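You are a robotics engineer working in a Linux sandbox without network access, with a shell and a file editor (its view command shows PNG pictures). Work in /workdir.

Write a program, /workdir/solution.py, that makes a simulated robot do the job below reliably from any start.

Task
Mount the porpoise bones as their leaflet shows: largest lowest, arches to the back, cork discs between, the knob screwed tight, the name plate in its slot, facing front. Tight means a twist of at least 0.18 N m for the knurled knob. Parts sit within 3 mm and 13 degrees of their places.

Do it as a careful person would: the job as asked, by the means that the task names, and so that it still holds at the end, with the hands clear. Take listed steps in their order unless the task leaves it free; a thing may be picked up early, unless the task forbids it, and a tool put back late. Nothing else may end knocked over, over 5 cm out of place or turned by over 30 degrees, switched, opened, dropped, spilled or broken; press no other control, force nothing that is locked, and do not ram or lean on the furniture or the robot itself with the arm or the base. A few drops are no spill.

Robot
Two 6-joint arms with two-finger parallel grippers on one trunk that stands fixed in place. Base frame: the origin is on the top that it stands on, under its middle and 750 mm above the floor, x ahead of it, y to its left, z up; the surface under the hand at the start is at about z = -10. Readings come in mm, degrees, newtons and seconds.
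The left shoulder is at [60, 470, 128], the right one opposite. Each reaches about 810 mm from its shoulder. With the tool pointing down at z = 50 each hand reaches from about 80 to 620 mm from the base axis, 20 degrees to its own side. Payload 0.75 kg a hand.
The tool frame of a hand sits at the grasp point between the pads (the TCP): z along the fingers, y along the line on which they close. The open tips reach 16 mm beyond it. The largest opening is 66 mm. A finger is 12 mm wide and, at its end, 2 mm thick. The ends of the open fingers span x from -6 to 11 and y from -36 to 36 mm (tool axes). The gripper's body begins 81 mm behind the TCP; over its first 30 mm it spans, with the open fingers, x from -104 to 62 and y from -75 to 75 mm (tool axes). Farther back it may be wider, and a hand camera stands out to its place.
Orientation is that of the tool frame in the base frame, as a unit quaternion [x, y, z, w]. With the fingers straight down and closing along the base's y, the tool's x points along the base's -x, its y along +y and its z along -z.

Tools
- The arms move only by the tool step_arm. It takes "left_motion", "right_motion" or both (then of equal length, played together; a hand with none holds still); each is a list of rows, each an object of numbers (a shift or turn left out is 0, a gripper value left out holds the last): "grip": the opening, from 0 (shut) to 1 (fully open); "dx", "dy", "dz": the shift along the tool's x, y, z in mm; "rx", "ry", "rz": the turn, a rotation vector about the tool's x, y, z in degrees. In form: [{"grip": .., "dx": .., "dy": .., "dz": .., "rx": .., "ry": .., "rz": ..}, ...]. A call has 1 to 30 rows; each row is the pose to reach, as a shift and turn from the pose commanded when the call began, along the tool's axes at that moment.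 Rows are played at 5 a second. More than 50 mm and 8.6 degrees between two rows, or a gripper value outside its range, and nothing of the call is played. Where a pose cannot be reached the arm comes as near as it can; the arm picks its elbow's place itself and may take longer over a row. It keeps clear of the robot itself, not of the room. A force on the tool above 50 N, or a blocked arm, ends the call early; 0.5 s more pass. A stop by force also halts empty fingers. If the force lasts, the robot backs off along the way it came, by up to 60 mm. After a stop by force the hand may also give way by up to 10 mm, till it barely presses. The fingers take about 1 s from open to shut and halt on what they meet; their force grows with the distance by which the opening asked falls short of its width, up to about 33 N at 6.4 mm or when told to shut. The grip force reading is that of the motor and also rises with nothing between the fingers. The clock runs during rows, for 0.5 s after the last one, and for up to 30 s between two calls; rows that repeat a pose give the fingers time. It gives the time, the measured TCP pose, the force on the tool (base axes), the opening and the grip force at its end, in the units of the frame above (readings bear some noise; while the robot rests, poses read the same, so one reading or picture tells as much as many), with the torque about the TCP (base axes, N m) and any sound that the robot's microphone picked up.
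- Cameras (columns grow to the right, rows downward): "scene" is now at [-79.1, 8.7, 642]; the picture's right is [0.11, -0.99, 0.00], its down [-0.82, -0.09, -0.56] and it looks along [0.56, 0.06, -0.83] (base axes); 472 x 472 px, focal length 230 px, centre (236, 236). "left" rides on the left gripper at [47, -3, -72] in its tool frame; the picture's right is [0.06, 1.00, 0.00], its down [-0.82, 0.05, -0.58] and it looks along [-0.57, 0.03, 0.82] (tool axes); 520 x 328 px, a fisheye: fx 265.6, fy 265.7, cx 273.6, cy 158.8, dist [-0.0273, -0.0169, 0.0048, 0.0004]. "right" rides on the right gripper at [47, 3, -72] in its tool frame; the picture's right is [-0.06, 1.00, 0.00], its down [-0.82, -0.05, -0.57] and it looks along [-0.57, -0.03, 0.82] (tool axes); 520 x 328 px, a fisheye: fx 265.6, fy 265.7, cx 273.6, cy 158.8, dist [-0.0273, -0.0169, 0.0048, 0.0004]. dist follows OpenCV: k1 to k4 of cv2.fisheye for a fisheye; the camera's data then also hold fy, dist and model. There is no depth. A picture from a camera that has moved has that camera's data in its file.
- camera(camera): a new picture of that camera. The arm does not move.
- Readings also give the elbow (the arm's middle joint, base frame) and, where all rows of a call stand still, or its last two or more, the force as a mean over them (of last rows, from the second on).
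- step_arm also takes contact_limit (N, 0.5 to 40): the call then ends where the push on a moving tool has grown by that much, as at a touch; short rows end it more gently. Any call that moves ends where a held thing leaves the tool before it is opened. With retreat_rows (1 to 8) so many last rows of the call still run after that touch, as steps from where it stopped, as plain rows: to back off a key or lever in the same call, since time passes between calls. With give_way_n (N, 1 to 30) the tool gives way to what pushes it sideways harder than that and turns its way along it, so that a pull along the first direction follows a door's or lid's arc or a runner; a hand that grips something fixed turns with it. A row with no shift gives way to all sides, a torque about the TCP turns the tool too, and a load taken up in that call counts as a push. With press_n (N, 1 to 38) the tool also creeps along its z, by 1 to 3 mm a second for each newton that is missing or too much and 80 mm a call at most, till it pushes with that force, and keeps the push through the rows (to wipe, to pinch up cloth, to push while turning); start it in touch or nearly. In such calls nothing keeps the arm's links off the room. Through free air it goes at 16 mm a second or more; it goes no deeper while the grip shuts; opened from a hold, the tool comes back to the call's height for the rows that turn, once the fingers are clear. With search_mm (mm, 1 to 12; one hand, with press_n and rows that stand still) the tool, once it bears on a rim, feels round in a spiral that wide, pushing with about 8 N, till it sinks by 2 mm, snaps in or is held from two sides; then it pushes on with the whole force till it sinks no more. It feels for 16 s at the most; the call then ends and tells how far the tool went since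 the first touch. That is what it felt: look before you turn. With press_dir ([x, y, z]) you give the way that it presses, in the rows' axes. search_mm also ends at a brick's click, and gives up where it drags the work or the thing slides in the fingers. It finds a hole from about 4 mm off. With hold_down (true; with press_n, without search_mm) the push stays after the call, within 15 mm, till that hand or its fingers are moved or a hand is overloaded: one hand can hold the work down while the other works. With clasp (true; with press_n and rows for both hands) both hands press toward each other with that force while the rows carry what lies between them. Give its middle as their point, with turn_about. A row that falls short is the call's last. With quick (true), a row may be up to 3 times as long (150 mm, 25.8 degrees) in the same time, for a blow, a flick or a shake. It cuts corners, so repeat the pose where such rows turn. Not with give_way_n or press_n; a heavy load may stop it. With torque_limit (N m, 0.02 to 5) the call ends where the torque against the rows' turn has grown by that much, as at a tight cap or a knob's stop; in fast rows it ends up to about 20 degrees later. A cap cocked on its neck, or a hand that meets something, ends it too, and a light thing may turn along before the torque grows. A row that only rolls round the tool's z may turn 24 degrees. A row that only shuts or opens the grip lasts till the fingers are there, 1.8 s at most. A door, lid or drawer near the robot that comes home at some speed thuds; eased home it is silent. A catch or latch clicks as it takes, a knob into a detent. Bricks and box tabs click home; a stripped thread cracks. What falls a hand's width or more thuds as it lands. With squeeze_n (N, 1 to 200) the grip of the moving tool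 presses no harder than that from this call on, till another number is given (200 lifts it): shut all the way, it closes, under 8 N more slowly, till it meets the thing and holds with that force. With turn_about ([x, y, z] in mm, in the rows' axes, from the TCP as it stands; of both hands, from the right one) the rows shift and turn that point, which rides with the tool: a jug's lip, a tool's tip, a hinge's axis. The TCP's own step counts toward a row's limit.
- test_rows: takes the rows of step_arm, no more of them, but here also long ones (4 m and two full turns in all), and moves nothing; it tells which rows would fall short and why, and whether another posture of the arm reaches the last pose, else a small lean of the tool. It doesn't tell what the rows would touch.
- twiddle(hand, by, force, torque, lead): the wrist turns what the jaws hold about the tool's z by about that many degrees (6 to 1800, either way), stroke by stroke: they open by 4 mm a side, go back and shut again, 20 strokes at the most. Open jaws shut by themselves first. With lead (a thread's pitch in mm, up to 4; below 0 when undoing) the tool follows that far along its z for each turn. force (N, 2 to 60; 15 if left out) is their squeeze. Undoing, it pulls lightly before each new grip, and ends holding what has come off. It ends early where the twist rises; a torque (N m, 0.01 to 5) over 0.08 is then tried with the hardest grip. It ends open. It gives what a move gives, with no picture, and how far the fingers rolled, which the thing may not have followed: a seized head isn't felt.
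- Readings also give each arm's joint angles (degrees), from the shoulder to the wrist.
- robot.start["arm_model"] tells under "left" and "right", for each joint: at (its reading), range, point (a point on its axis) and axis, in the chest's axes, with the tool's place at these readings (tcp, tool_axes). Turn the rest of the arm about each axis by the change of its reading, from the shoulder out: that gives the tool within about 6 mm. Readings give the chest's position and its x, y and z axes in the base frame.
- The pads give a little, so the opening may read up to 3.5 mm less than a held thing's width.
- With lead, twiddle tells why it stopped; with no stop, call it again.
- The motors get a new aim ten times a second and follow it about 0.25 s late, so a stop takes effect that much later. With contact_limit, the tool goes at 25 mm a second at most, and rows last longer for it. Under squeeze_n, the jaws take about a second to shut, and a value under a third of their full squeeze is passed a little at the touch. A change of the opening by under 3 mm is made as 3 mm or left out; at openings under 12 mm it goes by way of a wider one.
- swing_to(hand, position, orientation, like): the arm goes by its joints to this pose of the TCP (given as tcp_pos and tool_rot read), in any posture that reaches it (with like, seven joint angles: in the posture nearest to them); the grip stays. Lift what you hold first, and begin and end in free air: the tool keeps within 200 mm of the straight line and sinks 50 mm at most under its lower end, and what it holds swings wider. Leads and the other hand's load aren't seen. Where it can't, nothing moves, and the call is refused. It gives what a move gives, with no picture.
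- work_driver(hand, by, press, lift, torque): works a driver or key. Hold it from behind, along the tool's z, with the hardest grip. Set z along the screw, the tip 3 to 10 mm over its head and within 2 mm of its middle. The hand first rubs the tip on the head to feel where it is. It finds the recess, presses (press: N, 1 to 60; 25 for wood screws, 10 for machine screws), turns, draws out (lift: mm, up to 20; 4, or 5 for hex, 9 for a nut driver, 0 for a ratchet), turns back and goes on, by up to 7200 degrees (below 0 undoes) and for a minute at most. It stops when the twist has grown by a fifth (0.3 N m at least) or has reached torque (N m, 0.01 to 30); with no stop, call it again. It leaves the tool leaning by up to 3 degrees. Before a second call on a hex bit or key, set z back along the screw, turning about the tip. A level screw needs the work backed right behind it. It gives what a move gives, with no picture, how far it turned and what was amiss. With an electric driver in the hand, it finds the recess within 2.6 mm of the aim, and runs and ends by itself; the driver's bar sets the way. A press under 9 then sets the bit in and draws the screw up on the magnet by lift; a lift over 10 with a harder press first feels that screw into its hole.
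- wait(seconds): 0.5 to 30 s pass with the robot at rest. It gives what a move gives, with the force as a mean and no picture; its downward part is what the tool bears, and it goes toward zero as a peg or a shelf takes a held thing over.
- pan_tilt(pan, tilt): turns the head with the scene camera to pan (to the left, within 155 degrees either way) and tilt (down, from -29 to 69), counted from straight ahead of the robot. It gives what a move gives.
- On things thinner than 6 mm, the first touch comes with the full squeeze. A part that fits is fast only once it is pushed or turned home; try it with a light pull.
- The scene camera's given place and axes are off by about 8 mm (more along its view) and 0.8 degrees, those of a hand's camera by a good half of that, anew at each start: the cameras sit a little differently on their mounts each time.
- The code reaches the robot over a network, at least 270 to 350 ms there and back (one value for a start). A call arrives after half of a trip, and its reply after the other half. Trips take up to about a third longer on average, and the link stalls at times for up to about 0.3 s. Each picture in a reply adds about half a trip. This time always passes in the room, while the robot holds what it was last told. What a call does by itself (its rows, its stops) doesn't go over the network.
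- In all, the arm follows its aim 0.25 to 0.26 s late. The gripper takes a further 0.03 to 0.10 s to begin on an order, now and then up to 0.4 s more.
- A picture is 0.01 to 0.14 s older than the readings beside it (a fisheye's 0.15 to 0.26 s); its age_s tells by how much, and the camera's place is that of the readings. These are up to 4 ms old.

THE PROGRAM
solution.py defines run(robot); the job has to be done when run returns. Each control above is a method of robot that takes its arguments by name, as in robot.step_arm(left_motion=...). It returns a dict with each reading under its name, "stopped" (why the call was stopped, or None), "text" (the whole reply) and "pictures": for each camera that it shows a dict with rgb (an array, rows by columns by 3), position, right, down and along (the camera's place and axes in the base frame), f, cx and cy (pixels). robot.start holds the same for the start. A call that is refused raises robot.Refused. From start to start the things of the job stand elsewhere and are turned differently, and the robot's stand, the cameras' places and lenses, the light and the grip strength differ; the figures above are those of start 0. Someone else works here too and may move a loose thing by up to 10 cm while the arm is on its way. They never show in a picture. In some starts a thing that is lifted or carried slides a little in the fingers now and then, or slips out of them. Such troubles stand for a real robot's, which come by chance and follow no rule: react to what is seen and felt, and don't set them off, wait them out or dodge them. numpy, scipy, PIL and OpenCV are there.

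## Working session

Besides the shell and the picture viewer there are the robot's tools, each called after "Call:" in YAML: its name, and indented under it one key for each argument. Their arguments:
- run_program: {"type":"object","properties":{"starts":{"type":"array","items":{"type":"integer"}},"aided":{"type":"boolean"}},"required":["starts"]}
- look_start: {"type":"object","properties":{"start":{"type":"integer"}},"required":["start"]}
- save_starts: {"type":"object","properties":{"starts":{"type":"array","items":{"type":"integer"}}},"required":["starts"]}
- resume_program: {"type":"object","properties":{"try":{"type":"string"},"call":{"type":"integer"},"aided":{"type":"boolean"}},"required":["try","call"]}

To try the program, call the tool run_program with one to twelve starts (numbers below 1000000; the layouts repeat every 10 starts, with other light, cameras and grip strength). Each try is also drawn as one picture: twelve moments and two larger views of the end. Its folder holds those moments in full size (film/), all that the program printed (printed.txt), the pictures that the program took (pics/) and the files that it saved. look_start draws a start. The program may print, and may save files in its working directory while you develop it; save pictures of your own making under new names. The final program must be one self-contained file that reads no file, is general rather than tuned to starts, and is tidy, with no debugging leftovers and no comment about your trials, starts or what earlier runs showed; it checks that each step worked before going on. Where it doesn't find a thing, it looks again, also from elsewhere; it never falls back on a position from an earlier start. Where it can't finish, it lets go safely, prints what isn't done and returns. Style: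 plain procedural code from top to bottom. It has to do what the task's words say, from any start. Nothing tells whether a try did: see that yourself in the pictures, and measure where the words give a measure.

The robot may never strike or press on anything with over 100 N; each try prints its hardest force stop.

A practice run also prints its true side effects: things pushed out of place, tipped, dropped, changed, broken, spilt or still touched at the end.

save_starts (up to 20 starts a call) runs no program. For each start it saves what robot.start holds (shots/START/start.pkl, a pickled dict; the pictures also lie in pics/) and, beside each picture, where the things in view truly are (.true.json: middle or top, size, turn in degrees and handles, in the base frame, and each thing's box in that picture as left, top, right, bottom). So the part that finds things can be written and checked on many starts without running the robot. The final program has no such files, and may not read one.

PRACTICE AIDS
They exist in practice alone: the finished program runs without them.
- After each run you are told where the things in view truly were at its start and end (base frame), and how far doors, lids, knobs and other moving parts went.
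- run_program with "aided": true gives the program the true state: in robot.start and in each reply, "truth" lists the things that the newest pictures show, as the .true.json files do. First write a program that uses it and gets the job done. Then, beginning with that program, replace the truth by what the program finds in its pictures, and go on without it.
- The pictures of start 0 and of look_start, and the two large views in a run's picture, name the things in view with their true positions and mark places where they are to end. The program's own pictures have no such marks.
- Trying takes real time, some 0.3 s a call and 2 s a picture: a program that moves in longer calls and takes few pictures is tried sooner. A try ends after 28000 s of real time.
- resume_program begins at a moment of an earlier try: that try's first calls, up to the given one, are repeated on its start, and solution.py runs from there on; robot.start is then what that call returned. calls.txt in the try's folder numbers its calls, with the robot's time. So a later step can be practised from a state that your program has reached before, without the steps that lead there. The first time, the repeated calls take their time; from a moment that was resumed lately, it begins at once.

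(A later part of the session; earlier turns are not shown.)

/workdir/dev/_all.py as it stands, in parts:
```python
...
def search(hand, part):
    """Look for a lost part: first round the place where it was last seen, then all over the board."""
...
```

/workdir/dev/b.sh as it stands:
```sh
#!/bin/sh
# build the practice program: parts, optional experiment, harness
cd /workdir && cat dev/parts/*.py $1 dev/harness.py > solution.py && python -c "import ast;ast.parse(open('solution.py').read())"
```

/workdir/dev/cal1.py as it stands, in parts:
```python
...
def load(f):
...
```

```bash
cd /workdir && python - <<'E'
import pickle,numpy as np
s=57
L=pickle.load(open(f'runs/025_start{s}/log.pkl','rb'))
T=0
lines={}
for l in L['lines']: lines.setdefault(int(l[1:l.index(']')]),[]).append(l[l.index(']')+1:].strip()[:16])
for n,name,r in L['replies']:
    T=r.get('t',T)
    if 104<n<215:
        o=''
        for t in r.get('truth',[]):
            if 'leaflet' in t['name']: o+='L(%d,%d)'%tuple(t['centre'][:2])
        if o or n in lines: print(n,'%d'%T,name[:4],o,lines.get(n,[''])[0],end=' | ')
E
```

```text
105 222 came L(488,-20) study stand [-0. | 106 226 step L(488,-20)  | 107 232 step L(488,-20)  | 108 232 came L(488,-20)  | 109 235 step L(488,-20)  | 110 235 came L(488,-20) measure bone 1 2 | 111 238 step L(488,-20)  | 112 240 step L(488,-20)  | 113 240 came L(488,-20) measure bone 1 3 | 114 242 step L(488,-20) before closing [ | 115 244 step L(488,-20)  | 116 244 came L(488,-20) held bone 1 [-0. | 117 247 step L(488,-20)  | 118 247 came L(488,-20) held bone 1 [ 0. | 119 253 step L(488,-20)  | 120 253 came L(488,-20) held bone 1 [ 0. | 121 255 step L(488,-20)  | 122 256 step L(488,-20)  | 123 257 step L(488,-20)  | 124 258 step L(488,-20) down 6 [ 0.5  0. | 125 259 step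 L(487,-19) down 12 [0.9 0.5 | 126 260 step L(487,-19) down 17 [1.  0.4 | 127 261 step L(487,-19) down 21 [ 0.6 -0 | 128 263 step L(486,-18) down 25 [0.2 0.1 | 129 264 step L(486,-18) down 30 [0.6 0.2 | 130 265 step L(485,-18) down 42 [0.5 0.1 | 131 266 step L(485,-17) down 60 [ 1.   0 | 132 268 step L(484,-17) down 85 [ 0.4 -0 | 133 271 step L(483,-16) down 115 [0.4 0. | 134 273 step L(482,-15) down 153 [0.2 0. | 135 275 step L(481,-14)  | 136 278 step L(481,-14)  | 137 278 came L(481,-14)  | 138 280 step L(481,-14)  | 139 280 came L(481,-14) stand [ 0.2 -0.  | 142 295 step L(481,-14)  | 143 295 came L(481,-14)  | 144 298 step L(481,-14)  | 145 298 came L(481,-14) measure cork dis | 146 300 step L(481,-14)  | 147 302 step L(481,-14)  | 148 303 step L(481,-14)  | 149 303 came L(481,-14) measure cork dis | 150 305 step L(481,-14)  | 151 306 step L(481,-14)  | 152 307 step L(481,-14)  | 153 308 step L(481,-14)  | 154 310 step L(481,-14) before closing [ | 155 312 step L(480,-13)  | 156 312 came L(480,-13) held cork disc 1 | 157 315 step L(479,-12)  | 158 315 came L(479,-12) held cork disc 1 | 159 320 step L(479,-12)  | 160 320 came L(479,-12) held cork disc 1 | 161 322 step L(479,-12)  | 162 323 step L(479,-12)  | 163 324 step L(479,-12)  | 164 325 step L(479,-12) down 6 [ 0.7 -0. | 165 326 step L(479,-12) down 12 [-0.3  0 | 166 327 step L(479,-12) down 17 [-0.3  0 | 167 328 step L(478,-12) down 21 [ 0.   0 | 168 330 step L(478,-11) down 25 [-0.2  0 | 169 331 step L(477,-11) down 30 [-0.2  0 | 170 332 step L(477,-10) down 42 [-0.5  0 | 171 333 step L(476,-10) down 60 [ 0.   0 | 172 335 step L(475,-9) down 85 [-0.   0 | 173 338 step L(474,-8) down 115 [0.3 1. | 174 340 step L(474,-8) down 136 [ 0.1   | 175 342 step L(472,-7)  | 176 344 step L(472,-6)  | 177 344 came L(472,-6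)  | 178 346 step L(472,-6)  | 179 346 came L(472,-6) stand [-0.  -0.3 | 180 349 step L(472,-6)  | 181 351 step L(472,-6)  | 182 351 came L(472,-6)  | 183 354 step L(472,-6)  | 184 354 came L(472,-6) measure bone 2 2 | 185 357 step L(472,-6)  | 186 359 step L(472,-6)  | 187 359 came L(472,-6) measure bone 2 3 | 188 361 step L(472,-6)  | 189 362 step L(472,-6) before closing [ | 190 364 step L(471,-6)  | 191 364 came L(471,-6) held bone 2 [-0. | 192 368 step L(471,-5)  | 193 368 came L(471,-5) held bone 2 [-0. | 194 373 step L(471,-5)  | 195 373 came L(471,-5) held bone 2 [ 0. | 196 375 step L(471,-5)  | 197 376 step L(471,-5)  | 198 377 step L(471,-5) down 6 [0.4 1.   | 199 379 step L(471,-5) down 12 [-0.5  0 | 200 380 step L(471,-5) down 17 [-0.   0 | 201 381 step L(470,-5) down 21 [-0.1  0 | 202 382 step L(470,-4) down 25 [-0.1  0 | 203 383 step L(469,-4) down 30 [-0.1  0 | 204 384 step L(469,-4) down 42 [-0.3  0 | 205 386 step L(468,-3) down 60 [0.  0.2 | 206 388 step L(468,-2) down 85 [-0.   0 | 207 390 step L(467,-2) down 115 [ 0.3 - | 208 391 step L(466,-1) down 127 [-0.3   | 209 393 step L(466,-2)  | 210 395 step L(466,-1)  | 211 395 came L(466,-1)  | 212 397 step L(466,-1)  | 213 397 came L(466,-1) stand [ 0.1  0.1 | 214 400 step L(466,-1)  | 
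```

```bash
cd /workdir && cp solution.py dev/solution_025.py && grep -n "take bone 1" runs/025_start57/log.txt && python dev/t27.py runs/025_start* runs/019_start* runs/018_start* 2>&1 | tail -25 | cut -c1-200
cat > solution.py <<'E'
def run(robot):
    def leaf(tag, r):
        print(tag, r.get("t"), [(t["name"][-7:], t["centre"], t["yaw"]) for t in r.get("truth", []) if "leaflet" in t["name"] or "board" in t["name"]], r.get("right_finger_force"), r.get("right_wrist_force"))
    leaf("pic", robot.camera(camera="scene"))
    leaf("wait", robot.wait(seconds=15))
    leaf("rows", robot.step_arm(right_motion=[{"dx": 0}] * 30))
    leaf("rows", robot.step_arm(right_motion=[{"dx": 0}] * 30))
    leaf("hard", robot.step_arm(right_motion=[{"grip": 0}] * 3, squeeze_n=200))
    leaf("wait", robot.wait(seconds=15))
    leaf("push", robot.step_arm(right_motion=[{"dy": 3}] * 3))
    leaf("wait", robot.wait(seconds=15))
    leaf("push", robot.step_arm(right_motion=[{"dy": 8}] * 3))
    leaf("wait", robot.wait(seconds=15))
E
```

```text
19:[105] take bone 1 right -221.64 30.00
    start31 bone 6 left [-0.  -0.   2.1] [ 0.   0.2 -1.8] [ 0.3 -0.9 -6.6] [ -1.    0.3 -13.2]
    start32 bone 6 left [-0.3 -0.2 -2.6] [-0.2  0.3 -1.1] [ 0.5 -0.  -5.9] [ 0.4 -0.4  1.9] [ 0.3 -0.3 -2.8]
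    start34 bone 3 right [ 0.5 -0.1  0.4] [ 0.5 -0.2  0.1] [-0.9 -0.8 -2.1] [-2.  -1.7 -6.8] [-0.9 -0.8 -2.7]
cork 87 stalls 11
   0 0.7 43 6
   0.7 1.2 36 4
   1.2 1.8 8 1
   1.8 9 0 0
    start40 cork disc 1 left [-1.   0.3  1. ] [-1.4  0.8 -3.2] [-0.9  0.8 -1.4] [-0.6  0.5 -6.9] [ -1.1   4.  -18.6]
    start40 cork disc 3 right [ 0.5 -0.1  0.4] [ 0.5 -0.6  0.1] [ 0.8 -1.1 -5.3] [ 0.3 -0.9 -8.4]
    start40 cork disc 4 right [ 0.2 -0.2  1.1] [-0.4 -1.   0.2] [ 0.5 -0.5 -4.2] [ 0.1 -0.6 -8.1]
    start40 cork disc 5 right [-0.6 -0.2  1.8] [-0.6  0.6 -1.7] [ 0.5 -0.8 -4.1] [-0.4 -1.8 -8.1]
    start44 cork disc 3 left [-0.2 -0.   0.4] [-0.  -0.4  0.6] [-0.1  0.1 -1. ] [ 0.2  0.  -7. ]
    start44 cork disc 4 left [ 0.4 -0.5 -3.1] [-0.4 -0.4 -1.9] [-0.1 -0.4 -3.6] [ 0.1  0.8 -7.1]
    start47 cork disc 1 left [-0.5  0.8 -0.2] [-0.4  0.6 -1.5] [ 0.1 -0.3  0.3] [ 0.2  0.7 -6.3] [0.  0.2 0.8]
    start31 cork disc 1 left [0.2 0.1 1.7] [ 0.2 -0.1  1.6] [-0.2  0.3 -2.9] [-0.3  1.1 -8.1]
    start31 cork disc 3 right [ 0.2 -0.3 -1.2] [-0.  -0.3  0.5] [ 0.3 -0.7 -4.1] [-0.1 -0.8 -8.6]
    start31 cork disc 5 right [ 0.5 -0.4 -0.8] [-0.  -0.2  0. ] [ 0.1 -0.9 -3.3] [-0.4 -0.8 -7.9]
    start33 cork disc 1 left [-0.2  0.2 -0.9] [-0.4  0.3  1.6] [-0.2  0.3 -0.6] [-0.   1.5 -6.5] [-0.1 -0.1 -0.5]
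[[-0.   0.  -0. ]
 [-0.1  0.   0.2]
 [-0.1 -0.  -0.6]] [[0.6 0.5 1.4]
 [0.5 0.6 1.3]
 [0.4 0.5 1.9]]
[np.float64(0.3998570459410877), np.float64(0.5225073560843108), np.float64(0.25362256686273066)] [np.float64(0.09819044870551312), np.float64(0.32056884501156696), np.float64(0.3999338851821006)]
```

Call:
resume_program:
  try: "025_start57"
  call: 129
  aided: true

```text
start 57: the program ran to its end; ended at 347 s after 10 calls; force stops 0; side effects: tail bone1 is still touched; picture: runs/026_start57/film.png
truly, at the start (base frame, mm): largest vertebra middle [346.0, -219.0, 17.0], turned -87.0 degrees; cork disc middle [143.0, 47.0, 15.0], turned -91.0 degrees; second largest vertebra middle [349.0, 165.0, 16.0], turned -97.0 degrees; cork disc middle [142.0, 0.0, 15.0], turned -91.0 degrees; third largest vertebra middle [123.0, 263.0, 12.0], turned 1.0 degrees; cork disc middle [141.0, -47.0, 16.0], turned -91.0 degrees; third smallest vertebra middle [208.0, -287.0, 15.0], turned -128.0 degrees; cork disc middle [141.0, -95.0, 16.0], turned -91.0 degrees; second smallest vertebra middle [241.0, -128.0, 15.0], turned -84.0 degrees; cork disc middle [140.0, -142.0, 16.0], turned -91.0 degrees; smallest vertebra middle [216.0, 109.0, 14.0], turned 19.0 degrees; name plate middle [140.0, 152.0, 18.0], turned -91.0 degrees; knurled knob middle [120.0, -211.0, 15.0], turned -56.0 degrees; bone display stand middle [265.0, -25.0, 102.0], turned -91.0 degrees; tail bone leaflet middle [488.0, -20.0, 136.0], turned -92.0 degrees; tail bone project board middle [350.0, -27.0, 6.0], turned -91.0 degrees
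truly, at the end (base frame, mm): largest vertebra middle [288.0, -32.0, 170.0], turned -91.0 degrees; cork disc middle [143.0, 47.0, 15.0], turned -91.0 degrees; second largest vertebra middle [348.0, 166.0, 16.0], turned -96.0 degrees; cork disc middle [142.0, 0.0, 15.0], turned -91.0 degrees; third largest vertebra middle [123.0, 263.0, 12.0], turned 1.0 degrees; third smallest vertebra middle [207.0, -288.0, 15.0], turned -128.0 degrees; cork disc middle [141.0, -95.0, 16.0], turned -91.0 degrees; second smallest vertebra middle [241.0, -128.0, 15.0], turned -84.0 degrees; cork disc middle [140.0, -142.0, 16.0], turned -91.0 degrees; smallest vertebra middle [216.0, 109.0, 14.0], turned 19.0 degrees; name plate middle [140.0, 151.0, 18.0], turned -91.0 degrees; knurled knob middle [120.0, -212.0, 15.0], turned -56.0 degrees; bone display stand middle [261.0, -32.0, 102.0], turned -91.0 degrees; tail bone project board middle [350.0, -27.0, 6.0], turned -91.0 degrees; tail bone leaflet middle [472.0, -7.0, 136.0], turned -93.0 degrees
pic None [('t board', [350.0, -27.0, 6.0], -91.0), ('leaflet', [486.0, -18.0, 136.0], -92.0)] None None
wait 280.7 [('t board', [350.0, -27.0, 6.0], -91.0), ('leaflet', [483.0, -16.0, 136.0], -92.0)] 7.6 [0.4, 0.2, 1.9]
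rows 287.6 [('t board', [350.0, -27.0, 6.0], -91.0), ('leaflet', [482.0, -15.0, 136.0], -92.0)] 8.3 [0.2, 0.2, 0.9]
rows 294.4 [('t board', [350.0, -27.0, 6.0], -91.0), ('leaflet', [481.0, -14.0, 136.0], -92.0)] 8.4 [0.8, 0.8, 0.8]
hard 295.9 [('t board', [350.0, -27.0, 6.0], -91.0), ('leaflet', [480.0, -13.0, 136.0], -92.0)] 31.0 [1.2, 1.1, 0.7]
wait 311.7 [('t board', [350.0, -27.0, 6.0], -91.0), ('leaflet', [479.0, -12.0, 136.0], -92.0)] 30.9 [0.9, 1.6, 1.2]
push 313.2 [('t board', [350.0, -27.0, 6.0], -91.0), ('leaflet', [479.0, -12.0, 136.0], -92.0)] 30.8 [1.1, 3.6, -1.0]
wait 329.1 [('t board', [350.0, -27.0, 6.0], -91.0), ('leaflet', [475.0, -9.0, 136.0], -92.0)] 30.8 [0.8, 3.1, -0.1]
push 330.5 [('t board', [350.0, -27.0, 6.0], -91.0), ('leaflet', [475.0, -9.0, 136.0], -92.0)] 30.9 [5.8, 6.7, 1.1]
wait 346.4 [('t board', [350.0, -27.0, 6.0], -91.0), ('leaflet', [472.0, -7.0, 136.0], -93.0)] 30.9 [3.4, 5.3, 0.2]
```

```bash
cd /workdir && python - <<'E'
import re,glob,numpy as np,collections
S=collections.defaultdict(list);Z=collections.defaultdict(list)
for d in sorted(glob.glob('runs/01[89]_*')+glob.glob('runs/025*')):
    name=None
    for l in open(d+'/log.txt'):
        m=re.search(r'\] take (\w+)',l)
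        if m: name=m.group(1)
        m=re.search(r'  down (\d+) \[\s*(\S+)\s+(\S+)\s+([-\d.]+)\s*\]',l)
        if m and name in('bone','cork') and 'stroke' not in l:
            dep=int(m.group(1)); z=float(m.group(4))
            if z<(-4.5 if dep<35 else -6): S[name].append((round(dep+z),dep,d[5:8]))
            else: Z[min(dep,31) if dep in (6,12,17,21,25,30) or dep>30 else 0].append(z)
for k in S: print(k,sorted(S[k]))
for k in sorted(Z): print(k,len(Z[k]),np.mean(Z[k]).round(1),np.std(Z[k]).round(1))
E
grep -h -A1 -B1 wiggled runs/025*/log.txt | cut -c1-60 | head -60; grep -h "stalled\|stroke down" runs/025*/log.txt | wc -l
```

```text
bone [(-1, 6, '018'), (0, 6, '019'), (0, 6, '019'), (0, 6, '019'), (0, 6, '019'), (0, 6, '019'), (0, 6, '019'), (0, 6, '019'), (0, 6, '019'), (0, 6, '019'), (0, 6, '019'), (1, 6, '019'), (1, 6, '019'), (1, 6, '019'), (1, 6, '019'), (1, 6, '019'), (13, 20, '018'), (14, 20, '018'), (14, 20, '019'), (14, 20, '019'), (14, 20, '019'), (15, 20, '018'), (15, 20, '018'), (15, 20, '019'), (15, 20, '019'), (15, 20, '019'), (15, 21, '025'), (15, 28, '018'), (16, 21, '025'), (16, 21, '025'), (16, 28, '019'), (16, 28, '019'), (16, 28, '019'), (16, 28, '019'), (16, 28, '019'), (17, 28, '019'), (19, 25, '025'), (19, 28, '018'), (19, 28, '018'), (19, 28, '019'), (20, 28, '019'), (21, 28, '018'), (21, 28, '019'), (29, 34, '019'), (32, 40, '018'), (32, 42, '025'), (122, 129, '019'), (122, 129, '025'), (123, 129, '018')]
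cork [(1, 6, '019'), (8, 13, '019'), (14, 20, '019'), (15, 20, '019'), (16, 21, '025'), (19, 28, '018'), (20, 25, '025'), (20, 25, '025'), (20, 25, '025'), (20, 28, '018'), (20, 28, '018'), (20, 28, '019'), (20, 28, '019'), (20, 28, '019'), (21, 28, '019'), (21, 28, '019'), (21, 28, '019'), (21, 40, '019'), (22, 28, '018'), (22, 28, '018'), (22, 28, '019'), (22, 28, '019'), (22, 28, '019'), (22, 30, '025'), (22, 30, '025'), (23, 28, '018'), (23, 28, '019'), (23, 28, '019'), (23, 30, '025'), (23, 40, '019'), (24, 30, '025'), (25, 30, '025'), (25, 40, '019'), (27, 35, '019'), (28, 40, '019'), (106, 112, '018')]
0 650 -0.1 1.4
6 344 -0.1 1.4
12 111 0.2 1.0
17 111 -0.4 1.2
21 107 -0.1 1.7
25 107 0.0 1.5
30 96 -0.2 1.2
31 1048 0.0 1.2
[211]   down 129 [-0.7 -0.1 -6.5]
[213]   wiggled [-0.7  0.  -6.3]
[215]   wiggled [-0.4  0.5 -6.5]
[217]   wiggled [-0.2  0.3 -6.2]
[222] stand [ 0.4 -0.4 -0.   0.  -0.   0.4] 0.73
--
[321]   down 30 [-0.8 -2.6 -5.2]
[324]   wiggled [-2.  -2.2 -2.6]
[325]   down 42 [-1.7 -1.6  0.9]
--
[164]   down 21 [ 0.4  0.4 -4.5]
[167]   wiggled [ 0.1 -0.2 -2.7]
[168]   down 25 [ 0.2 -0.4 -0.5]
--
[205]   down 21 [-0.1 -0.5 -6.1]
[207]   wiggled [ 0.2 -0.2  0.8]
[208]   down 25 [0.4 0.1 1.5]
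--
[210]   down 42 [ 0.6 -1.3 -9.9]
[212]   wiggled [ 1.4 -0.7 -1.3]
[213]   down 60 [ 1.2 -0.5 -1.8]
--
[312]   down 25 [ 0.5 -0.2 -5.3]
[315]   wiggled [ 0.3 -0.4 -4.8]
[318]   wiggled [ 0.3 -0.5 -4.5]
[321]   wiggled [-0.2 -0.5 -4. ]
[322]   down 30 [-0.1 -1.  -6.1]
--
[382]   down 21 [-0.1  0.8 -5.5]
[385]   wiggled [ 0.4 -1.  -3.2]
[386]   down 25 [ 0.6 -0.9 -5.1]
[389]   wiggled [ 0.2  0.3 -5.5]
[392]   wiggled [-0.6  0.5 -5.6]
[397] stand [-0.1  0.2 -0.   0.  -0.  -0.3] 0.77
--
[425]   down 21 [-0.7  0.5 -5.3]
[427]   wiggled [-0.2 -0.1  3. ]
[428]   down 25 [-0.   0.1  0.3]
--
[461]   down 25 [-0.1 -0.8 -4.6]
[464]   wiggled [-0.5 -1.1 -4.1]
[465]   down 30 [-0.5 -1.4 -8.3]
[468]   wiggled [-0.6 -1.6 -8.2]
[471]   wiggled [ 0.1 -1.5 -8.1]
[476] stand [-0.3 -0.5 -0.   0.  -0.  -0.1] 0.67
--
[391]   down 21 [-1.3 -2.7 -4.7]
[393]   wiggled [-0.9 -1.8 -3.8]
[394]   down 25 [-1.7 -2.7 -6.3]
[396]   wiggled [-1.6 -2.1 -5.3]
[398]   wiggled [-1.7 -2.  -5. ]
[399] stalled
--
[501]   down 30 [-0.9 -1.3 -6.6]
[504]   wiggled [-0.9 -1.5 -4.7]
[507]   wiggled [-1.1 -1.6 -4.1]
[508]   down 35 [-0.9 -2.4 -5.9]
[511]   wiggled [-1.1 -1.4 -1.6]
[516] stand [ 0.4 -1.1  0.  -0.  -0.  -0.4] 0.56
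--
9
```

```bash
cd /workdir && cat dev/parts/67_find.py
```

```text
# ---------------------------------------------------------------- finding the things

CELL = 1.5                                                           # mm per pixel of a bird's-eye map
MAP_X, MAP_Y = np.arange(30, 640, CELL), np.arange(-500, 500, CELL)


def surface_points(views, matches):
    """Where the matched rays meet, for those that meet well and have neighbours."""
    cameras = np.array([camera_of(view) for view in views])[matches[:, :2].astype(int)]
    a, b = (np.einsum("nij,nj->ni", cameras[:, k, :3, :3], matches[:, 2 + 3 * k:5 + 3 * k]) for k in (0, 1))
    base, normal = cameras[:, 1, :3, 3] - cameras[:, 0, :3, 3], np.cross(a, b)
    sine = np.linalg.norm(normal, axis=1) + 1e-9
    reach = (np.cross(base, b) * normal).sum(1) / sine ** 2
    good = (sine > 0.2) & (reach > 100) & (np.abs((base * normal).sum(1)) / sine < 0.004 * reach)
    points = (cameras[:, 0, :3, 3] + reach[:, None] * a)[good]
    points = points[(points[:, 0] > 100) & (points[:, 0] < 800) & (np.abs(points[:, 1]) < 450) & (points[:, 2] > -50)]
    return points[cKDTree(points).query(points, 3)[0][:, 2] < 12]


def leaflet_points(points):
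    """Points all over the leaflet's face: the largest steep plane that rises from the board."""
    points, rng, best = points[points[:, 2] > world["floor"] + 40], np.random.default_rng(0), []
    for _ in range(300 if len(points) > 20 else 0):
        a, b, c = points[rng.choice(len(points), 3, replace=False)]
        normal = unit(np.cross(b - a, c - a) + 1e-9)
        near = points[np.abs((points - a) @ normal) < 4]
        if abs(normal[2]) < 0.6 and len(near) > len(best):
            best = near
    if len(best) < 20:
        return points
    middle = best.mean(0)
    normal = np.linalg.svd(best - middle, full_matrices=False)[2][2]
    across = unit(np.cross(UP, normal))
    slope = np.cross(normal, across) / np.cross(normal, across)[2]
    first, last = np.percentile((best - middle) @ across, [0.5, 99.5])
    spots = grid(np.arange(first - 45, last + 55, 12), np.arange(world["floor"], best[:, 2].max() + 25, 12), [0])
    return middle + spots[:, :1] * across + (spots[:, 1:2] - middle[2]) * slope


def birds_eye(views, height):
    """The level plane at that height as most of the steep pictures show it."""
    points, layers = grid(MAP_X, MAP_Y, [height]).astype(np.float32).reshape(len(MAP_X), -1, 3), []
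    count = np.zeros(points.shape[:2], int)
    for view in views:
        camera = camera_of(view)
        sight = points - camera[:3, 3].astype(np.float32)
        uv = pixels(view, sight @ camera[:3, :3].astype(np.float32))
        shown = (sample(clear_part(view), uv, cv2.INTER_NEAREST) > 0) & (
            np.hypot(sight[..., 0], sight[..., 1]) < -1.1 * sight[..., 2])
        layers.append(np.where(shown[..., None], sample(view["rgb"], uv), 255).astype(np.uint8))
        count += shown
    return np.take_along_axis(np.sort(layers, 0), (np.maximum(count - 1, 0) // 2)[None, ..., None], 0)[0]


def edge_map(maps, level, contrast, direction):
    """How plainly the bird's-eye map at a level shows an edge of that contrast and direction."""
    if level not in maps:
        maps[level] = cv2.GaussianBlur(birds_eye(maps["views"], level).astype(np.float32), (0, 0), 0.9)
    if (level, contrast, direction) not in maps:
        slope = np.stack(np.gradient(maps[level] @ np.float32(contrast)), -1)
        size = np.linalg.norm(slope, axis=-1) + 1e-6
        agree = np.maximum(slope @ np.float32(flat(direction)[:2]) / size, 0) ** 3
        maps[level, contrast, direction] = np.pad(100 * agree * size / (size + 3), 80).astype(np.uint8)
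    return maps[level, contrast, direction]


def likely_places(maps, shape, sizes, rest, yaws, count):
    """The scores and poses at which the shape, shifted and turned on the level from the pose rest, suits the maps."""
    edges = moved(shape(np.array(sizes), apply(inv(rest), [1, 1, 2000])), rest)
    edges = edges[(edges[:, 9] > 0.3) & (np.abs(edges[:, 5] - edges[:, 2]) < 0.5 + 0.3 * np.linalg.norm(
        edges[:, 3:5] - edges[:, :2], axis=1)) & (edges[:, 2] < 100)]
    levels = np.round(edges[:, 2] / 5) * 5
    best = np.zeros((len(MAP_X), len(MAP_Y)), np.uint16)
    best_yaw = np.zeros(best.shape)
    for yaw in yaws:
        a, b = (apply(pose(turn=UP * yaw), edges[:, k:k + 3]) for k in (0, 3))
        left = unit(np.cross(UP, b - a))
        cells = np.round(((a + b) / 2 - left * edges[:, 10:]) / CELL).astype(int) + 80
        score = np.zeros_like(best)
        for (i, j, _), level, edge, normal in zip(cells, levels, edges, left):
            shown = edge_map(maps, level, tuple(edge[6:9]), round(heading(normal) / 30) % 12 * 30)
            score += shown[i:i + len(MAP_X), j:j + len(MAP_Y)]
        best_yaw[score > best], best = yaw, np.maximum(best, score)
    peaks = np.argwhere(best == ndimage.maximum_filter(best, 15))
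    peaks = peaks[np.argsort(best[tuple(peaks.T)])[::-1][:count]]
    return [(best[i, j] / len(edges), pose((MAP_X[i], MAP_Y[j], 0), UP * best_yaw[i, j]) @ rest) for i, j in peaks]


def views_on(views, point, count=14):
    """The nearest pictures that show the point from above."""
    ranked = []
    for view in views:
        camera = camera_of(view)
        uv = pixels(view, apply(inv(camera), point + ring(15, 0, 6)))
        sight = camera[:3, 3] - point
        if sample(clear_part(view), uv[None], cv2.INTER_NEAREST).all() and unit(sight)[2] > 0.5:
            ranked.append((np.linalg.norm(sight), view))
    return [view for _, view in sorted(ranked, key=lambda pair: pair[0])[:count]]


def find_stand(maps, scales, tops, hidden):
    """The stand's pose and scale, or None if the maps do not show it."""
    guesses = [(score, placed, scale) for scale in scales for top in tops
               for score, placed in likely_places(maps, stand_edges, [scale, 0], pose(UP * top), range(-40, 41, 4), 2)]
    fits = [fit(stand_edges, placed, np.array([scale, hidden]), [2.5, 2.5, 4, 0, 0, 2, 0.03 * (len(scales) > 1)],
                views_on(maps["views"], placed[:3, 3], 20))
            for _, placed, scale in sorted(guesses, key=lambda guess: -guess[0])[:3]]
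    placed, sizes, share = max(fits, key=lambda found: found[2])
    debug("find stand", placed[:3, 3], sizes[0], share)
    return (placed, sizes[0]) if share > 0.45 else None


def ways_to_lie(part):
    """The poses in which the part can rest, each with the turns that look different."""
    upright, on_side = at_rest(part, UP), at_rest(part, np.array([1, 0, 0]))
    if part["kind"] == "bone":
        return [(raised(upright, -1.5), range(0, 360, 8))]
    if part["kind"] == "plate":
        return [(rest, range(-90, 90, 5)) for rest in (upright, raised(on_side, 2), at_rest(part, np.array([0, 1, 0])))]
    ways = [(raised(upright, height * part["sizes"][0]), [0]) for height in (0, RAIL_TOP, -BOARD_TOP)]
    return ways + [(on_side, range(0, 360, 15)), (at_rest(part, -UP), [0])] * (part["kind"] == "knob")


def has_room(part, placed, others):
    """Whether the part can lie there without being in the stand's block or in the middle of one of the other parts."""
    middle = middle_of(dict(part, pose=placed))
    x, y, z = apply(inv(on_rod(0)), middle) / part["sizes"][0]
    in_stand = math.hypot(x, y) < 16 or (-66 < x < 56 and abs(y) < 64 and z < (SLOT_TOP if x < -42 and abs(y) < 40 else 0))
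    return not in_stand and all(np.linalg.norm(middle_of(other) - middle) > 16 for other in others)


def find_part(part, maps, last=()):
    """Find a part on the bird's-eye maps or at its last pose; False if it does not show."""
    kind, shape, sizes = part["kind"], part["shape"], part["sizes"]
    others = [other for other in world["things"] if "kind" in other and other is not part and other["pose"] is not None]
    guesses = [guess for rest, yaws in ways_to_lie(part) for guess in [
        guess for guess in likely_places(maps, shape, sizes, rest, yaws, 20) if has_room(part, guess[1], others)][:5]]
    best, part["pose"] = 0.66 if kind == "plate" else 0.55, None
    for placed in [*last, *(guess for _, guess in sorted(guesses, key=lambda guess: -guess[0]))]:
        views = views_on(maps["views"], placed[:3, 3])
        for lean, ranks in ((9, 0), (4, 0.6)):
            spread = looseness(part, placed, 2.5, lean, 5) + [0, ranks] * (kind == "bone")
            placed, found, share = fit(shape, placed, sizes, spread, views, any_edge=0.4 * (kind == "plate"))
        LOG.setdefault("tried", []).append((part["name"], placed, share))  # DEBUG
        if share > best and abs(found[-1] - sizes[-1]) < 0.45 and has_room(part, placed, others):
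            best, part["pose"] = share, levelled(placed) if rests_level(part, placed) else placed
        if best > (0.7 if kind in ("bone", "disc") else 0.85):
            break
    part["read"] = False
    debug("find", part["name"], best, *([] if part["pose"] is None else [part["pose"][:3, 3], heading(part["pose"][:3, 0]), up_of(part["pose"]), lean_of(part["pose"])]))
    return part["pose"] is not None


# Where the left hand takes its pictures of the whole board: x, y, z, heading toward the middle, pitch.
OUTLOOKS = [(150, 330, 270, 0, -10), (280, 330, 260, 10, -10), (400, 350, 285, 80, 0), (300, 200, 275, 20, 0),
            (230, 90, 275, 0, 0), (140, 140, 275, 20, -5), (180, 160, 280, 100, 10), (220, 120, 290, 70, 35),
            (280, 80, 300, 45, 35), (210, 40, 290, 10, 15), (200, 280, 280, 45, 20), (200, 250, 230, 60, 50),
            (160, 230, 220, -20, 25), (160, 260, 130, 10, 30), (190, 280, 130, 45, 35), (280, 300, 130, 80, 30),
            (250, 280, 130, 120, 0), (250, 280, 130, 50, 0), (250, 280, 130, -20, 0), (160, 260, 200, 0, -15)]


def sweep_board(turn):
    """Pictures of the whole board by both hands, with their headings changed by turn."""
    views = []
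    for hand in HANDS:
        make_way(hand)
        set_opening(hand, FULL_OPENING)
        for x, y, z, yaw, pitch in OUTLOOKS:
            goal = tool_at((x, SIDE[hand] * y, z), -SIDE[hand] * (yaw + turn), pitch)
            if is_free(hand, goal, FULL_OPENING, 15, obstacles()):
                travel(hand, goal)
                views.append(look(hand))
    return views


def study(part):
    """Measure a part that has been found anew from close by and from three sides; False if it does not show."""
    place, views = middle_of(part), []
    hand = nearer_hand(place)
    make_way(hand)
    for yaw in natural(hand, place) + np.array([-55, 0, 55]):
        views += peek(hand, place, [(yaw + more, pitch, far) for far in (70, 100, 140, 180)
                                    for pitch in (25, 10, -5) for more in (0, 20, -20)])
    if part["kind"] == "plate":
        part["sizes"][1] = SLOT_TOP * part["sizes"][0] * in_a_slot(part)
    return measure(part, views, 3, 8, 5) and measure(part, views, 1, 3, 2)


def search(hand, part):
    """Look for a lost part: first round the place where it was last seen, then all over the board."""
    views, last = [], [] if part["pose"] is None else [part["pose"]]
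    if part["kind"] == "plate":
        part["sizes"][1:] = 0
    set_opening(hand, FULL_OPENING)
    if last:
        place, part["pose"] = np.append(middle_of(part)[:2], world["floor"] + 10), None
        yaw = natural(hand, place)
        for ahead, aside, turn in ((0, 0, 0), (-50, 50, -40), (50, 50, -25), (70, 0, 0),
                                   (50, -50, 25), (-50, -50, 40), (-80, 0, 0)):
            views += peek(hand, place + ahead * flat(yaw) + aside * flat(yaw + 90),
                          [(yaw + turn, pitch, far) for far in (130, 170, 220, 260) for pitch in (-10, 0, 10, 20)])
    for turn in (None, 0, 20):
        if turn is not None:
            views = sweep_board(turn)
        LOG.setdefault("searches", []).append((part["name"], views))  # DEBUG
        if views and find_part(part, {"views": views}, last) and study(part):
            return
        part["pose"] = None
    raise Trouble(f"the {part['name']} was not found")


def check_stand(hand):
    """See where the stand is now; if it has left its place, look for it all over the board."""
    stand = world["stand"]
    make_way(hand)
    set_opening(hand, FULL_OPENING)
    views = look_at_stand(hand, [(10, 20, 25, 130), (10, 80, 30, 130)])
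    fits = [fit(stand_edges, on_rod(0, turn), stand["sizes"], [4, 4, 0, 0, 0, 4], views, search=18)
            for turn in (0, -10, -20, 10)]
    placed, _, share = max(fits, key=lambda found: found[2])
    if share > 0.4:
        move_stand(placed)
    if measure_stand(views, 1, 1):
        return
    for turn in (0, 20):
        views = sweep_board(turn)
        found = find_stand({"views": views}, stand["sizes"][:1], [stand["pose"][2, 3]], stand["sizes"][1])
        if found:
            move_stand(found[0])
            return study_stand(views)
    raise Trouble("the stand was not found")


def note_rests(discs, plate):
    """Note the rail under the discs and the plate's holder, to keep clear of them."""
    scale = plate["sizes"][0]
    row = np.array([disc["pose"][:3, 3] for disc in discs if disc["pose"] is not None and on_rail(disc)])
    if len(row) > 1:
        along = np.linalg.svd(row - row.mean(0))[2][0]
        reach = (row - row.mean(0)) @ along
        new_thing("rail", pose(row.mean(0), UP * heading(along)),
                  grid(np.arange(reach.min() - 28, reach.max() + 30, 4), scale * np.array([-5.5, 5.5]), [-4.8 * scale]))
    if plate["pose"] is not None:
        new_thing("holder", plate["pose"], scale * grid([-8, 8], np.arange(-41, 42, 4), [-19]))


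def survey():
    """Calibrate the arms and find all things. Returns the parts in the order of their mounting."""
    for hand in HANDS:
        follow(hand, [arms[hand]["q"] + [0, -6, 0, 0, 0, 0], posture(hand, home(hand))], 32)
    rest_here()
    views, found = [], None
    for turn in (0, 20, -20):
        fresh = sweep_board(turn)
        views += fresh
        LOG["survey"] = views  # DEBUG
        matches, maps = matched_rays(views), {"views": fresh}
        calibrate(views, matches)
        found = find_stand(maps, (0.92, 0.98, 1.04, 1.10, 1.16), (10, 20, 30), 0)
        if found:
            break
    else:
        raise Trouble("the stand was not found")
    placed, scale = found
    world["stand"], world["floor"] = new_stand(placed, scale), placed[2, 3] + BOARD_TOP * scale
    new_thing("leaflet", pose(), leaflet_points(surface_points(views, matches)))
    bones = [new_bone(None, scale, rank) for rank in range(6)]
    discs = [new_disc(None, scale, number) for number in range(1, 6)]
    knob, plate = new_knob(None, scale), new_plate(None, scale)
    for part in bones + [knob] + discs + [plate]:
        find_part(part, maps)
    note_rests(discs, plate)
    study_stand(fresh)
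    return bones[:1] + [part for pair in zip(discs, bones[1:]) for part in pair] + [knob, plate]
```

```bash
cd /workdir && dev/b.sh && cat dev/t19.py && cat dev/parts/65_things.py && ls dev
```

```text
from lib import *
def build(run):
    V=load_survey(run); maps={'views':V}; LOG['lines'].clear(); f='dev/world_%s.pkl'%run
    if os.path.exists(f): placed,s,Lp,F=pickle.load(open(f,'rb'))
    else: (placed,s),F=find_stand(maps,(0.92,0.98,1.04,1.10,1.16),(10,20,30),0),None
    world["stand"], world["floor"] = new_stand(placed, s), placed[2, 3] + BOARD_TOP * s
    if F is None: Lp=leaflet_points(surface_points(V,matched_rays(V)))
    new_thing('leaflet',pose(),Lp)
    bones=[new_bone(None,s,k) for k in range(6)]; discs=[new_disc(None,s,k+1) for k in range(5)]; knob,plate=new_knob(None,s),new_plate(None,s)
    for p in bones+[knob]+discs+[plate]:
        if F is None: find_part(p,maps)
        else: p['pose']=F[p['name']]
    if F is None: print(' '.join(l.split(' [')[0].split()[-1]+'/'+l.split()[-1][:-3] for l in LOG['lines'][1:]),LOG['lines'][-1][20:])
    pickle.dump((placed,s,Lp,{t['name']:t['pose'] for t in world['things']}),open(f,'wb'))
    note_rests(discs,plate)
    return bones[:1]+[p for pair in zip(discs,bones[1:]) for p in pair]+[knob,plate]
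if __name__=='__main__':
  for run in [SETS[int(a)] for a in sys.argv[1:]]:
    order=build(run); out=[]; t0=time.time()
    import lib; lib.take=lambda *a:None
    lib.set_down=lambda h,P:p.update(pose=P)
    for p,f in zip(order,[threading_plan]*11+[knob_plan,plate_plan]):
        LOG['plans']=[]; c,h,g,*t=f(p); w=''
        if c>15 and restage(p,f,c): w='R%.0f%s>'%(c,p['pose'][:2,3].round()); LOG['plans']=[]; c,h,g,*t=f(p)
        out.append('%s%s%.0f'%(w,(h or '-')[0],c)+(str(t) if len(t)>1 else '')+''.join(' %d %d %.1f'%x[2:] for x in sorted(LOG['plans'])[:1]))
        if p['kind']=='knob': out.append(str(turning_plan(p)[:3]))
        world['stand']['sizes'][1]+=p['height']; p['pose']=on_rod(world['stand']['sizes'][1]); world['mounted'].append(p)
    print(run,' '.join(out),[(h,np.array(min(x[:1]+x[2:] for x in LOG['holds']+[(99,h)] if x[1]==h)).round().tolist()) for h in HANDS],LOG.pop('holds')[:0],round(time.time()-t0))

# ---------------------------------------------------------------- the things of the job

def new_thing(name, placed, points, **more):
    thing = {"name": name, "pose": placed, "points": points, "up": UP, **more}
    world["things"].append(thing)
    return thing


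def new_stand(placed, scale):
    block = grid(np.linspace(-62, 52, 15), np.linspace(-60, 60, 15), [0])
    foot = np.vstack([grid([-66, 56], np.linspace(-63, 63, 15), [-12]), grid(np.linspace(-66, 56, 15), [-63, 63], [-12])])
    holder = grid([-58, -50, -42], np.linspace(-41, 41, 12), [SLOT_TOP])
    rod = np.vstack([grid([-3.8, 3.8], [-3.8, 3.8], np.arange(12, ROD_TIP - 14, 4)),
                     ring(2, ROD_TIP - 6, 4), ring(2, ROD_TIP, 4), ring(13, COLLAR_TOP, 12)])
    return new_thing("stand", placed, scale * np.vstack([block, foot, holder, rod]), shape=stand_edges,
                     sizes=np.array([scale, COLLAR_TOP * scale]))


def new_bone(placed, scale, rank):
    radius, height, span, spine = bone_sizes(scale, rank)
    wings = grid(np.array([-1, 0, 1]) * (7 - 0.47 * rank) * scale + 1,
                 np.linspace(radius, span, 8)[:, None] * [-1, 1], [8 * scale - height])
    back = grid(np.linspace(radius + 9, spine, 8), [0], scale * (0.82 * rank - np.array([10.2, 20.4])))
    arch = np.linspace([radius - 1, 8, 0], [radius + 11, 1, 0], 4) + UP * scale * (0.82 * rank - 13)
    points = [ring(radius, z) for z in (0, -height / 2, -height)] + [wings, back, arch, arch * [1, -1, 1]]
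    return new_thing(f"bone {rank + 1}", placed, np.vstack(points), kind="bone", shape=bone_edges,
                     sizes=np.array([scale, rank]), width=2 * radius, height=height, depth=11 - 0.5 * rank)


def new_disc(placed, scale, number):
    return new_thing(f"cork disc {number}", placed, scale * np.vstack([ring(12.15, 0), ring(12.15, -4.8)]), kind="disc",
                     shape=disc_edges, sizes=np.array([scale]), width=24.3 * scale, height=4.8 * scale,
                     depth=4.8 * scale + 2.5)


def new_knob(placed, scale):
    points = np.vstack([ring(12.13, 0), ring(12.13, -13.7), ring(7.5, -20, 12)])
    return new_thing("knob", placed, scale * points, kind="knob", shape=knob_edges, sizes=np.array([scale]),
                     width=24.3 * scale, height=20 * scale, depth=13 * scale)


def new_plate(placed, scale):
    return new_thing("name plate", placed, scale * grid([-2, 2], np.linspace(-32.8, 32.8, 12), [0, -13.5, -27]),
                     kind="plate", shape=plate_edges, sizes=np.array([scale, SLOT_TOP * scale, 1]), width=4 * scale,
                     height=27 * scale, depth=14 * scale)


def up_of(t):
    """The direction, along one of the pose's own axes, that points most nearly up."""
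    return np.sign(t[2, :3]) * (np.arange(3) == np.abs(t[2, :3]).argmax())


def lean_of(t):
    return math.degrees(math.acos(min(1.0, t[2, :3] @ up_of(t))))


def righting(up):
    """The least turn that makes a direction point up."""
    return pose(turn=Rotation.align_vectors([UP], [up])[0].as_rotvec(degrees=True))


def levelled(t):
    return pose(t[:3, 3]) @ righting(t[:3, :3] @ up_of(t)) @ pose(-t[:3, 3]) @ t


def rests_level(part, placed):
    """Whether the pose leans by no more than the pictures can tell for such a part."""
    return lean_of(placed) < {"bone": 2.6, "plate": 5}.get(part["kind"], 9)


def at_rest(part, up):
    """The part's pose on the board, over the base's origin, with its direction up pointing upward."""
    return raised(righting(up), world["floor"] - (part["points"] @ up).min())


def middle_of(part):
    return apply(part["pose"], part["points"].mean(0))


def on_rail(disc):
    height = disc["pose"][2, 3] - disc["height"] - world["floor"]
    return abs(height - RAIL_TOP * disc["sizes"][0]) < 4 and rests_level(disc, disc["pose"])


def in_a_slot(plate):
    """Whether the plate stands with its foot in the stand's slot or in that of its holder."""
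    slots = [thing["pose"] for thing in world["things"] if thing["name"] == "holder"] + [in_slot(plate)]
    return up_of(plate["pose"])[2] > 0 and any(
        (np.abs(apply(inv(slot), middle_of(plate))[:2]) < [6, 30]).all() for slot in slots)


def looseness(part, placed, shift, lean, turn):
    """The spread for a fit from the pose placed; a round part shows no turn about its axis."""
    turns = np.where(up_of(placed), turn, lean) * [1, 1, part["kind"] not in ROUND]
    return [shift] * 3 + turns.tolist()


def measure(part, views, shift, lean, turn, any_edge=0.0):
    """Correct a resting part's pose from the pictures; False if they do not show it there."""
    shape, sizes, placed = part["shape"], part["sizes"], part["pose"]
    any_edge = 0.4 if part["kind"] == "plate" else any_edge
    placed, _, share = fit(shape, placed, sizes, looseness(part, placed, shift, lean, turn), views,
                           search=int(np.clip(4 * shift, 4, 14)), any_edge=any_edge)
    if lean and rests_level(part, placed):
        placed, _, share = fit(shape, levelled(placed), sizes, looseness(part, placed, 0.7, 0, 1), views,
                               search=4, any_edge=any_edge)
    debug("measure", part["name"], len(views), gap(part["pose"], placed), share, views=views, placed=placed, thing=part)
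    if share > 0.52:
        part["pose"] = placed
    return share > 0.52


def in_fingers(hand, part):
    """Whether the shut fingers stand as far apart as the part is wide."""
    return abs(arms[hand]["width"] - part["width"] + 1) < min(4, part["width"] / 2.2)


def measure_held(hand, view, shift=0.3):
    """Correct the place of the held part between the fingers."""
    arm = arms[hand]
    part, fits = arm["held"], []
    for *slack, search in ((shift, shift, shift, 4), (2.5, 6, 5, 14)):
        spread = looseness(part, pose(), *slack)
        if part["kind"] == "plate":
            pinched = np.abs(part["in hand"][1, :3]).round()
            spread = np.maximum(0.3, np.append(1 - pinched, 1.5 * pinched) * spread)
        fits.append(fit(part["shape"], part["in hand"], part["sizes"], spread, [view], [arm["mount"]], search, 0.4))
    placed, _, share = fits[int(fits[1][2] > max(fits[0][2] + 0.1, 0.55))]
    debug("held", part["name"], gap(part["in hand"], placed), fits[0][2], fits[1][2], views=[view], placed=tool_pose(hand, view["q"]) @ placed, thing=part)
    if share < (0.25 if part["kind"] == "plate" else 0.45) or not in_fingers(hand, part):
        raise Trouble(f"the {part['name']} is not between the fingers as it should be")
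    part["in hand"] = placed


def move_stand(placed):
    """Note that the stand, with all that it carries, is now at this pose."""
    stand = world["stand"]
    for part in world["mounted"]:
        part["pose"] = placed @ inv(stand["pose"]) @ part["pose"]
    stand["pose"] = placed


def measure_stand(views, shift=1.5, turn=1.5, any_edge=0.0):
    """Follow the stand on the board; False if the pictures do not show it there."""
    stand = world["stand"]
    placed, _, share = fit(stand_edges, stand["pose"], stand["sizes"], [shift, shift, 0, 0, 0, turn], views,
                           search=int(np.clip(5 * shift, 4, 14)), any_edge=any_edge)
    debug("stand", gap(stand["pose"], placed), share, views=views, placed=placed, thing=stand)
    if share > 0.35:
        move_stand(placed)
    return share > 0.35


def is_free(hand, goal, opening, margin, points):
    """Whether the hand can stand at the goal with that much room round it."""
    q = posture(hand, goal)
    return q is not None and path_room(hand, q[None], points, opening)[0] >= margin


def peek(hand, point, stances):
    """A list with a picture of the point from the first free stance (heading, pitch, distance), if any."""
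    points = obstacles()
    for yaw, pitch, distance in stances:
        goal = tool_at(point, yaw, pitch) @ pose((0.25 * distance, 0, -distance))
        if is_free(hand, goal, arms[hand]["width"], 12, points):
            travel(hand, goal)
            return [look(hand)]
    return []


def natural(hand, point):
    """The heading at which the arm reaches a point most easily."""
    return heading(point - arms[hand]["point"][0])


def nearer_hand(point):
    """The hand on the point's side of the stand."""
    return HANDS[int(point[1] < on_rod(0)[1, 3] + 20)]


def on_rod(top, yaw=0.0):
    """The pose of a part on the rod with its top face at that height over the stand's block."""
    return world["stand"]["pose"] @ pose(UP * top, UP * yaw)


def near_rod(part):
    return part["pose"] is not None and np.linalg.norm((inv(on_rod(0)) @ part["pose"])[:2, 3]) < 10


def tip_height():
    return ROD_TIP * world["stand"]["sizes"][0]


def yaw_of(tool):
    """The heading along which a tool points, or would point if it were pitched up."""
    return heading(tool[:3, 1]) - 90


def look_at_stand(hand, stances):
    """Pictures of the rod from stances given as height, heading toward the middle, pitch and distance."""
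    yaw, views = heading(world["stand"]["pose"][:3, 0]), []
    for height, turn, pitch, distance in stances:
        views += peek(hand, on_rod(height)[:3, 3], [(yaw - SIDE[hand] * (turn + more), pitch, distance + far)
                                                    for far in (0, 30, 60) for more in (0, 15, -15, 30, -30)])
    return views


def study_stand(views):
    """Measure the stand closely with both hands, from low down and from by the rod's tip."""
    stand, high = world["stand"], tip_height() - 20
    for hand in HANDS:
        make_way(hand)
        views = views + look_at_stand(hand, [(10, 20, 25, 110), (10, 80, 30, 110), (high, 80, 30, 60), (high, 25, 30, 60)])
    placed, _, share = fit(stand_edges, stand["pose"], stand["sizes"], [1, 1, 1, 0.2, 0.2, 0.5, 0.01], views, search=4)
    debug("study stand", gap(stand["pose"], placed), share)
    if share < 0.35:
        raise Trouble("the stand is not where it was")
    move_stand(placed)
_all.py
a3.py
aided.py
b.sh
ba.py
base.py
cal1.py
cal2.pkl
cal2.py
cal3.py
cal4.py
e1.py
e2.py
e3.py
e4.py
e5.py
ed.py
fitm.py
found_009_start1.pkl
found_009_start29.pkl
found_017_start10.pkl
found_017_start12.pkl
found_017_start14.pkl
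found_017_start18.pkl
found_017_start25.pkl
found_017_start3.pkl
found_017_start6.pkl
found_017_start7.pkl
harness.py
lagfit.py
lg.sh
lib.py
mk.py
mont.py
mos1.py
names.py
parts
plot.py
show.py
solution_025.py
stand10.pkl
stand18.pkl
stand3.pkl
t1.py
t10.py
t11.py
t12.py
t13.py
t14.py
t15.py
t16.py
t17.py
t18.py
t19.py
t2.py
t20.py
t21.py
t22.py
t23.py
t24.py
t25.py
t26.py
t27.py
t28.py
t29.py
t3.py
t30.py
t4.py
t5.py
t6.py
t7.py
t8.py
t9.py
tr.py
world_009_start1.pkl
world_009_start29.pkl
world_017_start10.pkl
world_017_start12.pkl
world_017_start14.pkl
world_017_start18.pkl
world_017_start25.pkl
world_017_start3.pkl
world_017_start6.pkl
world_017_start7.pkl
x1.py
x1full.py
x2.py
x3.py
x4.py
x5.py
x7.py
xopt.py
xr.py
```

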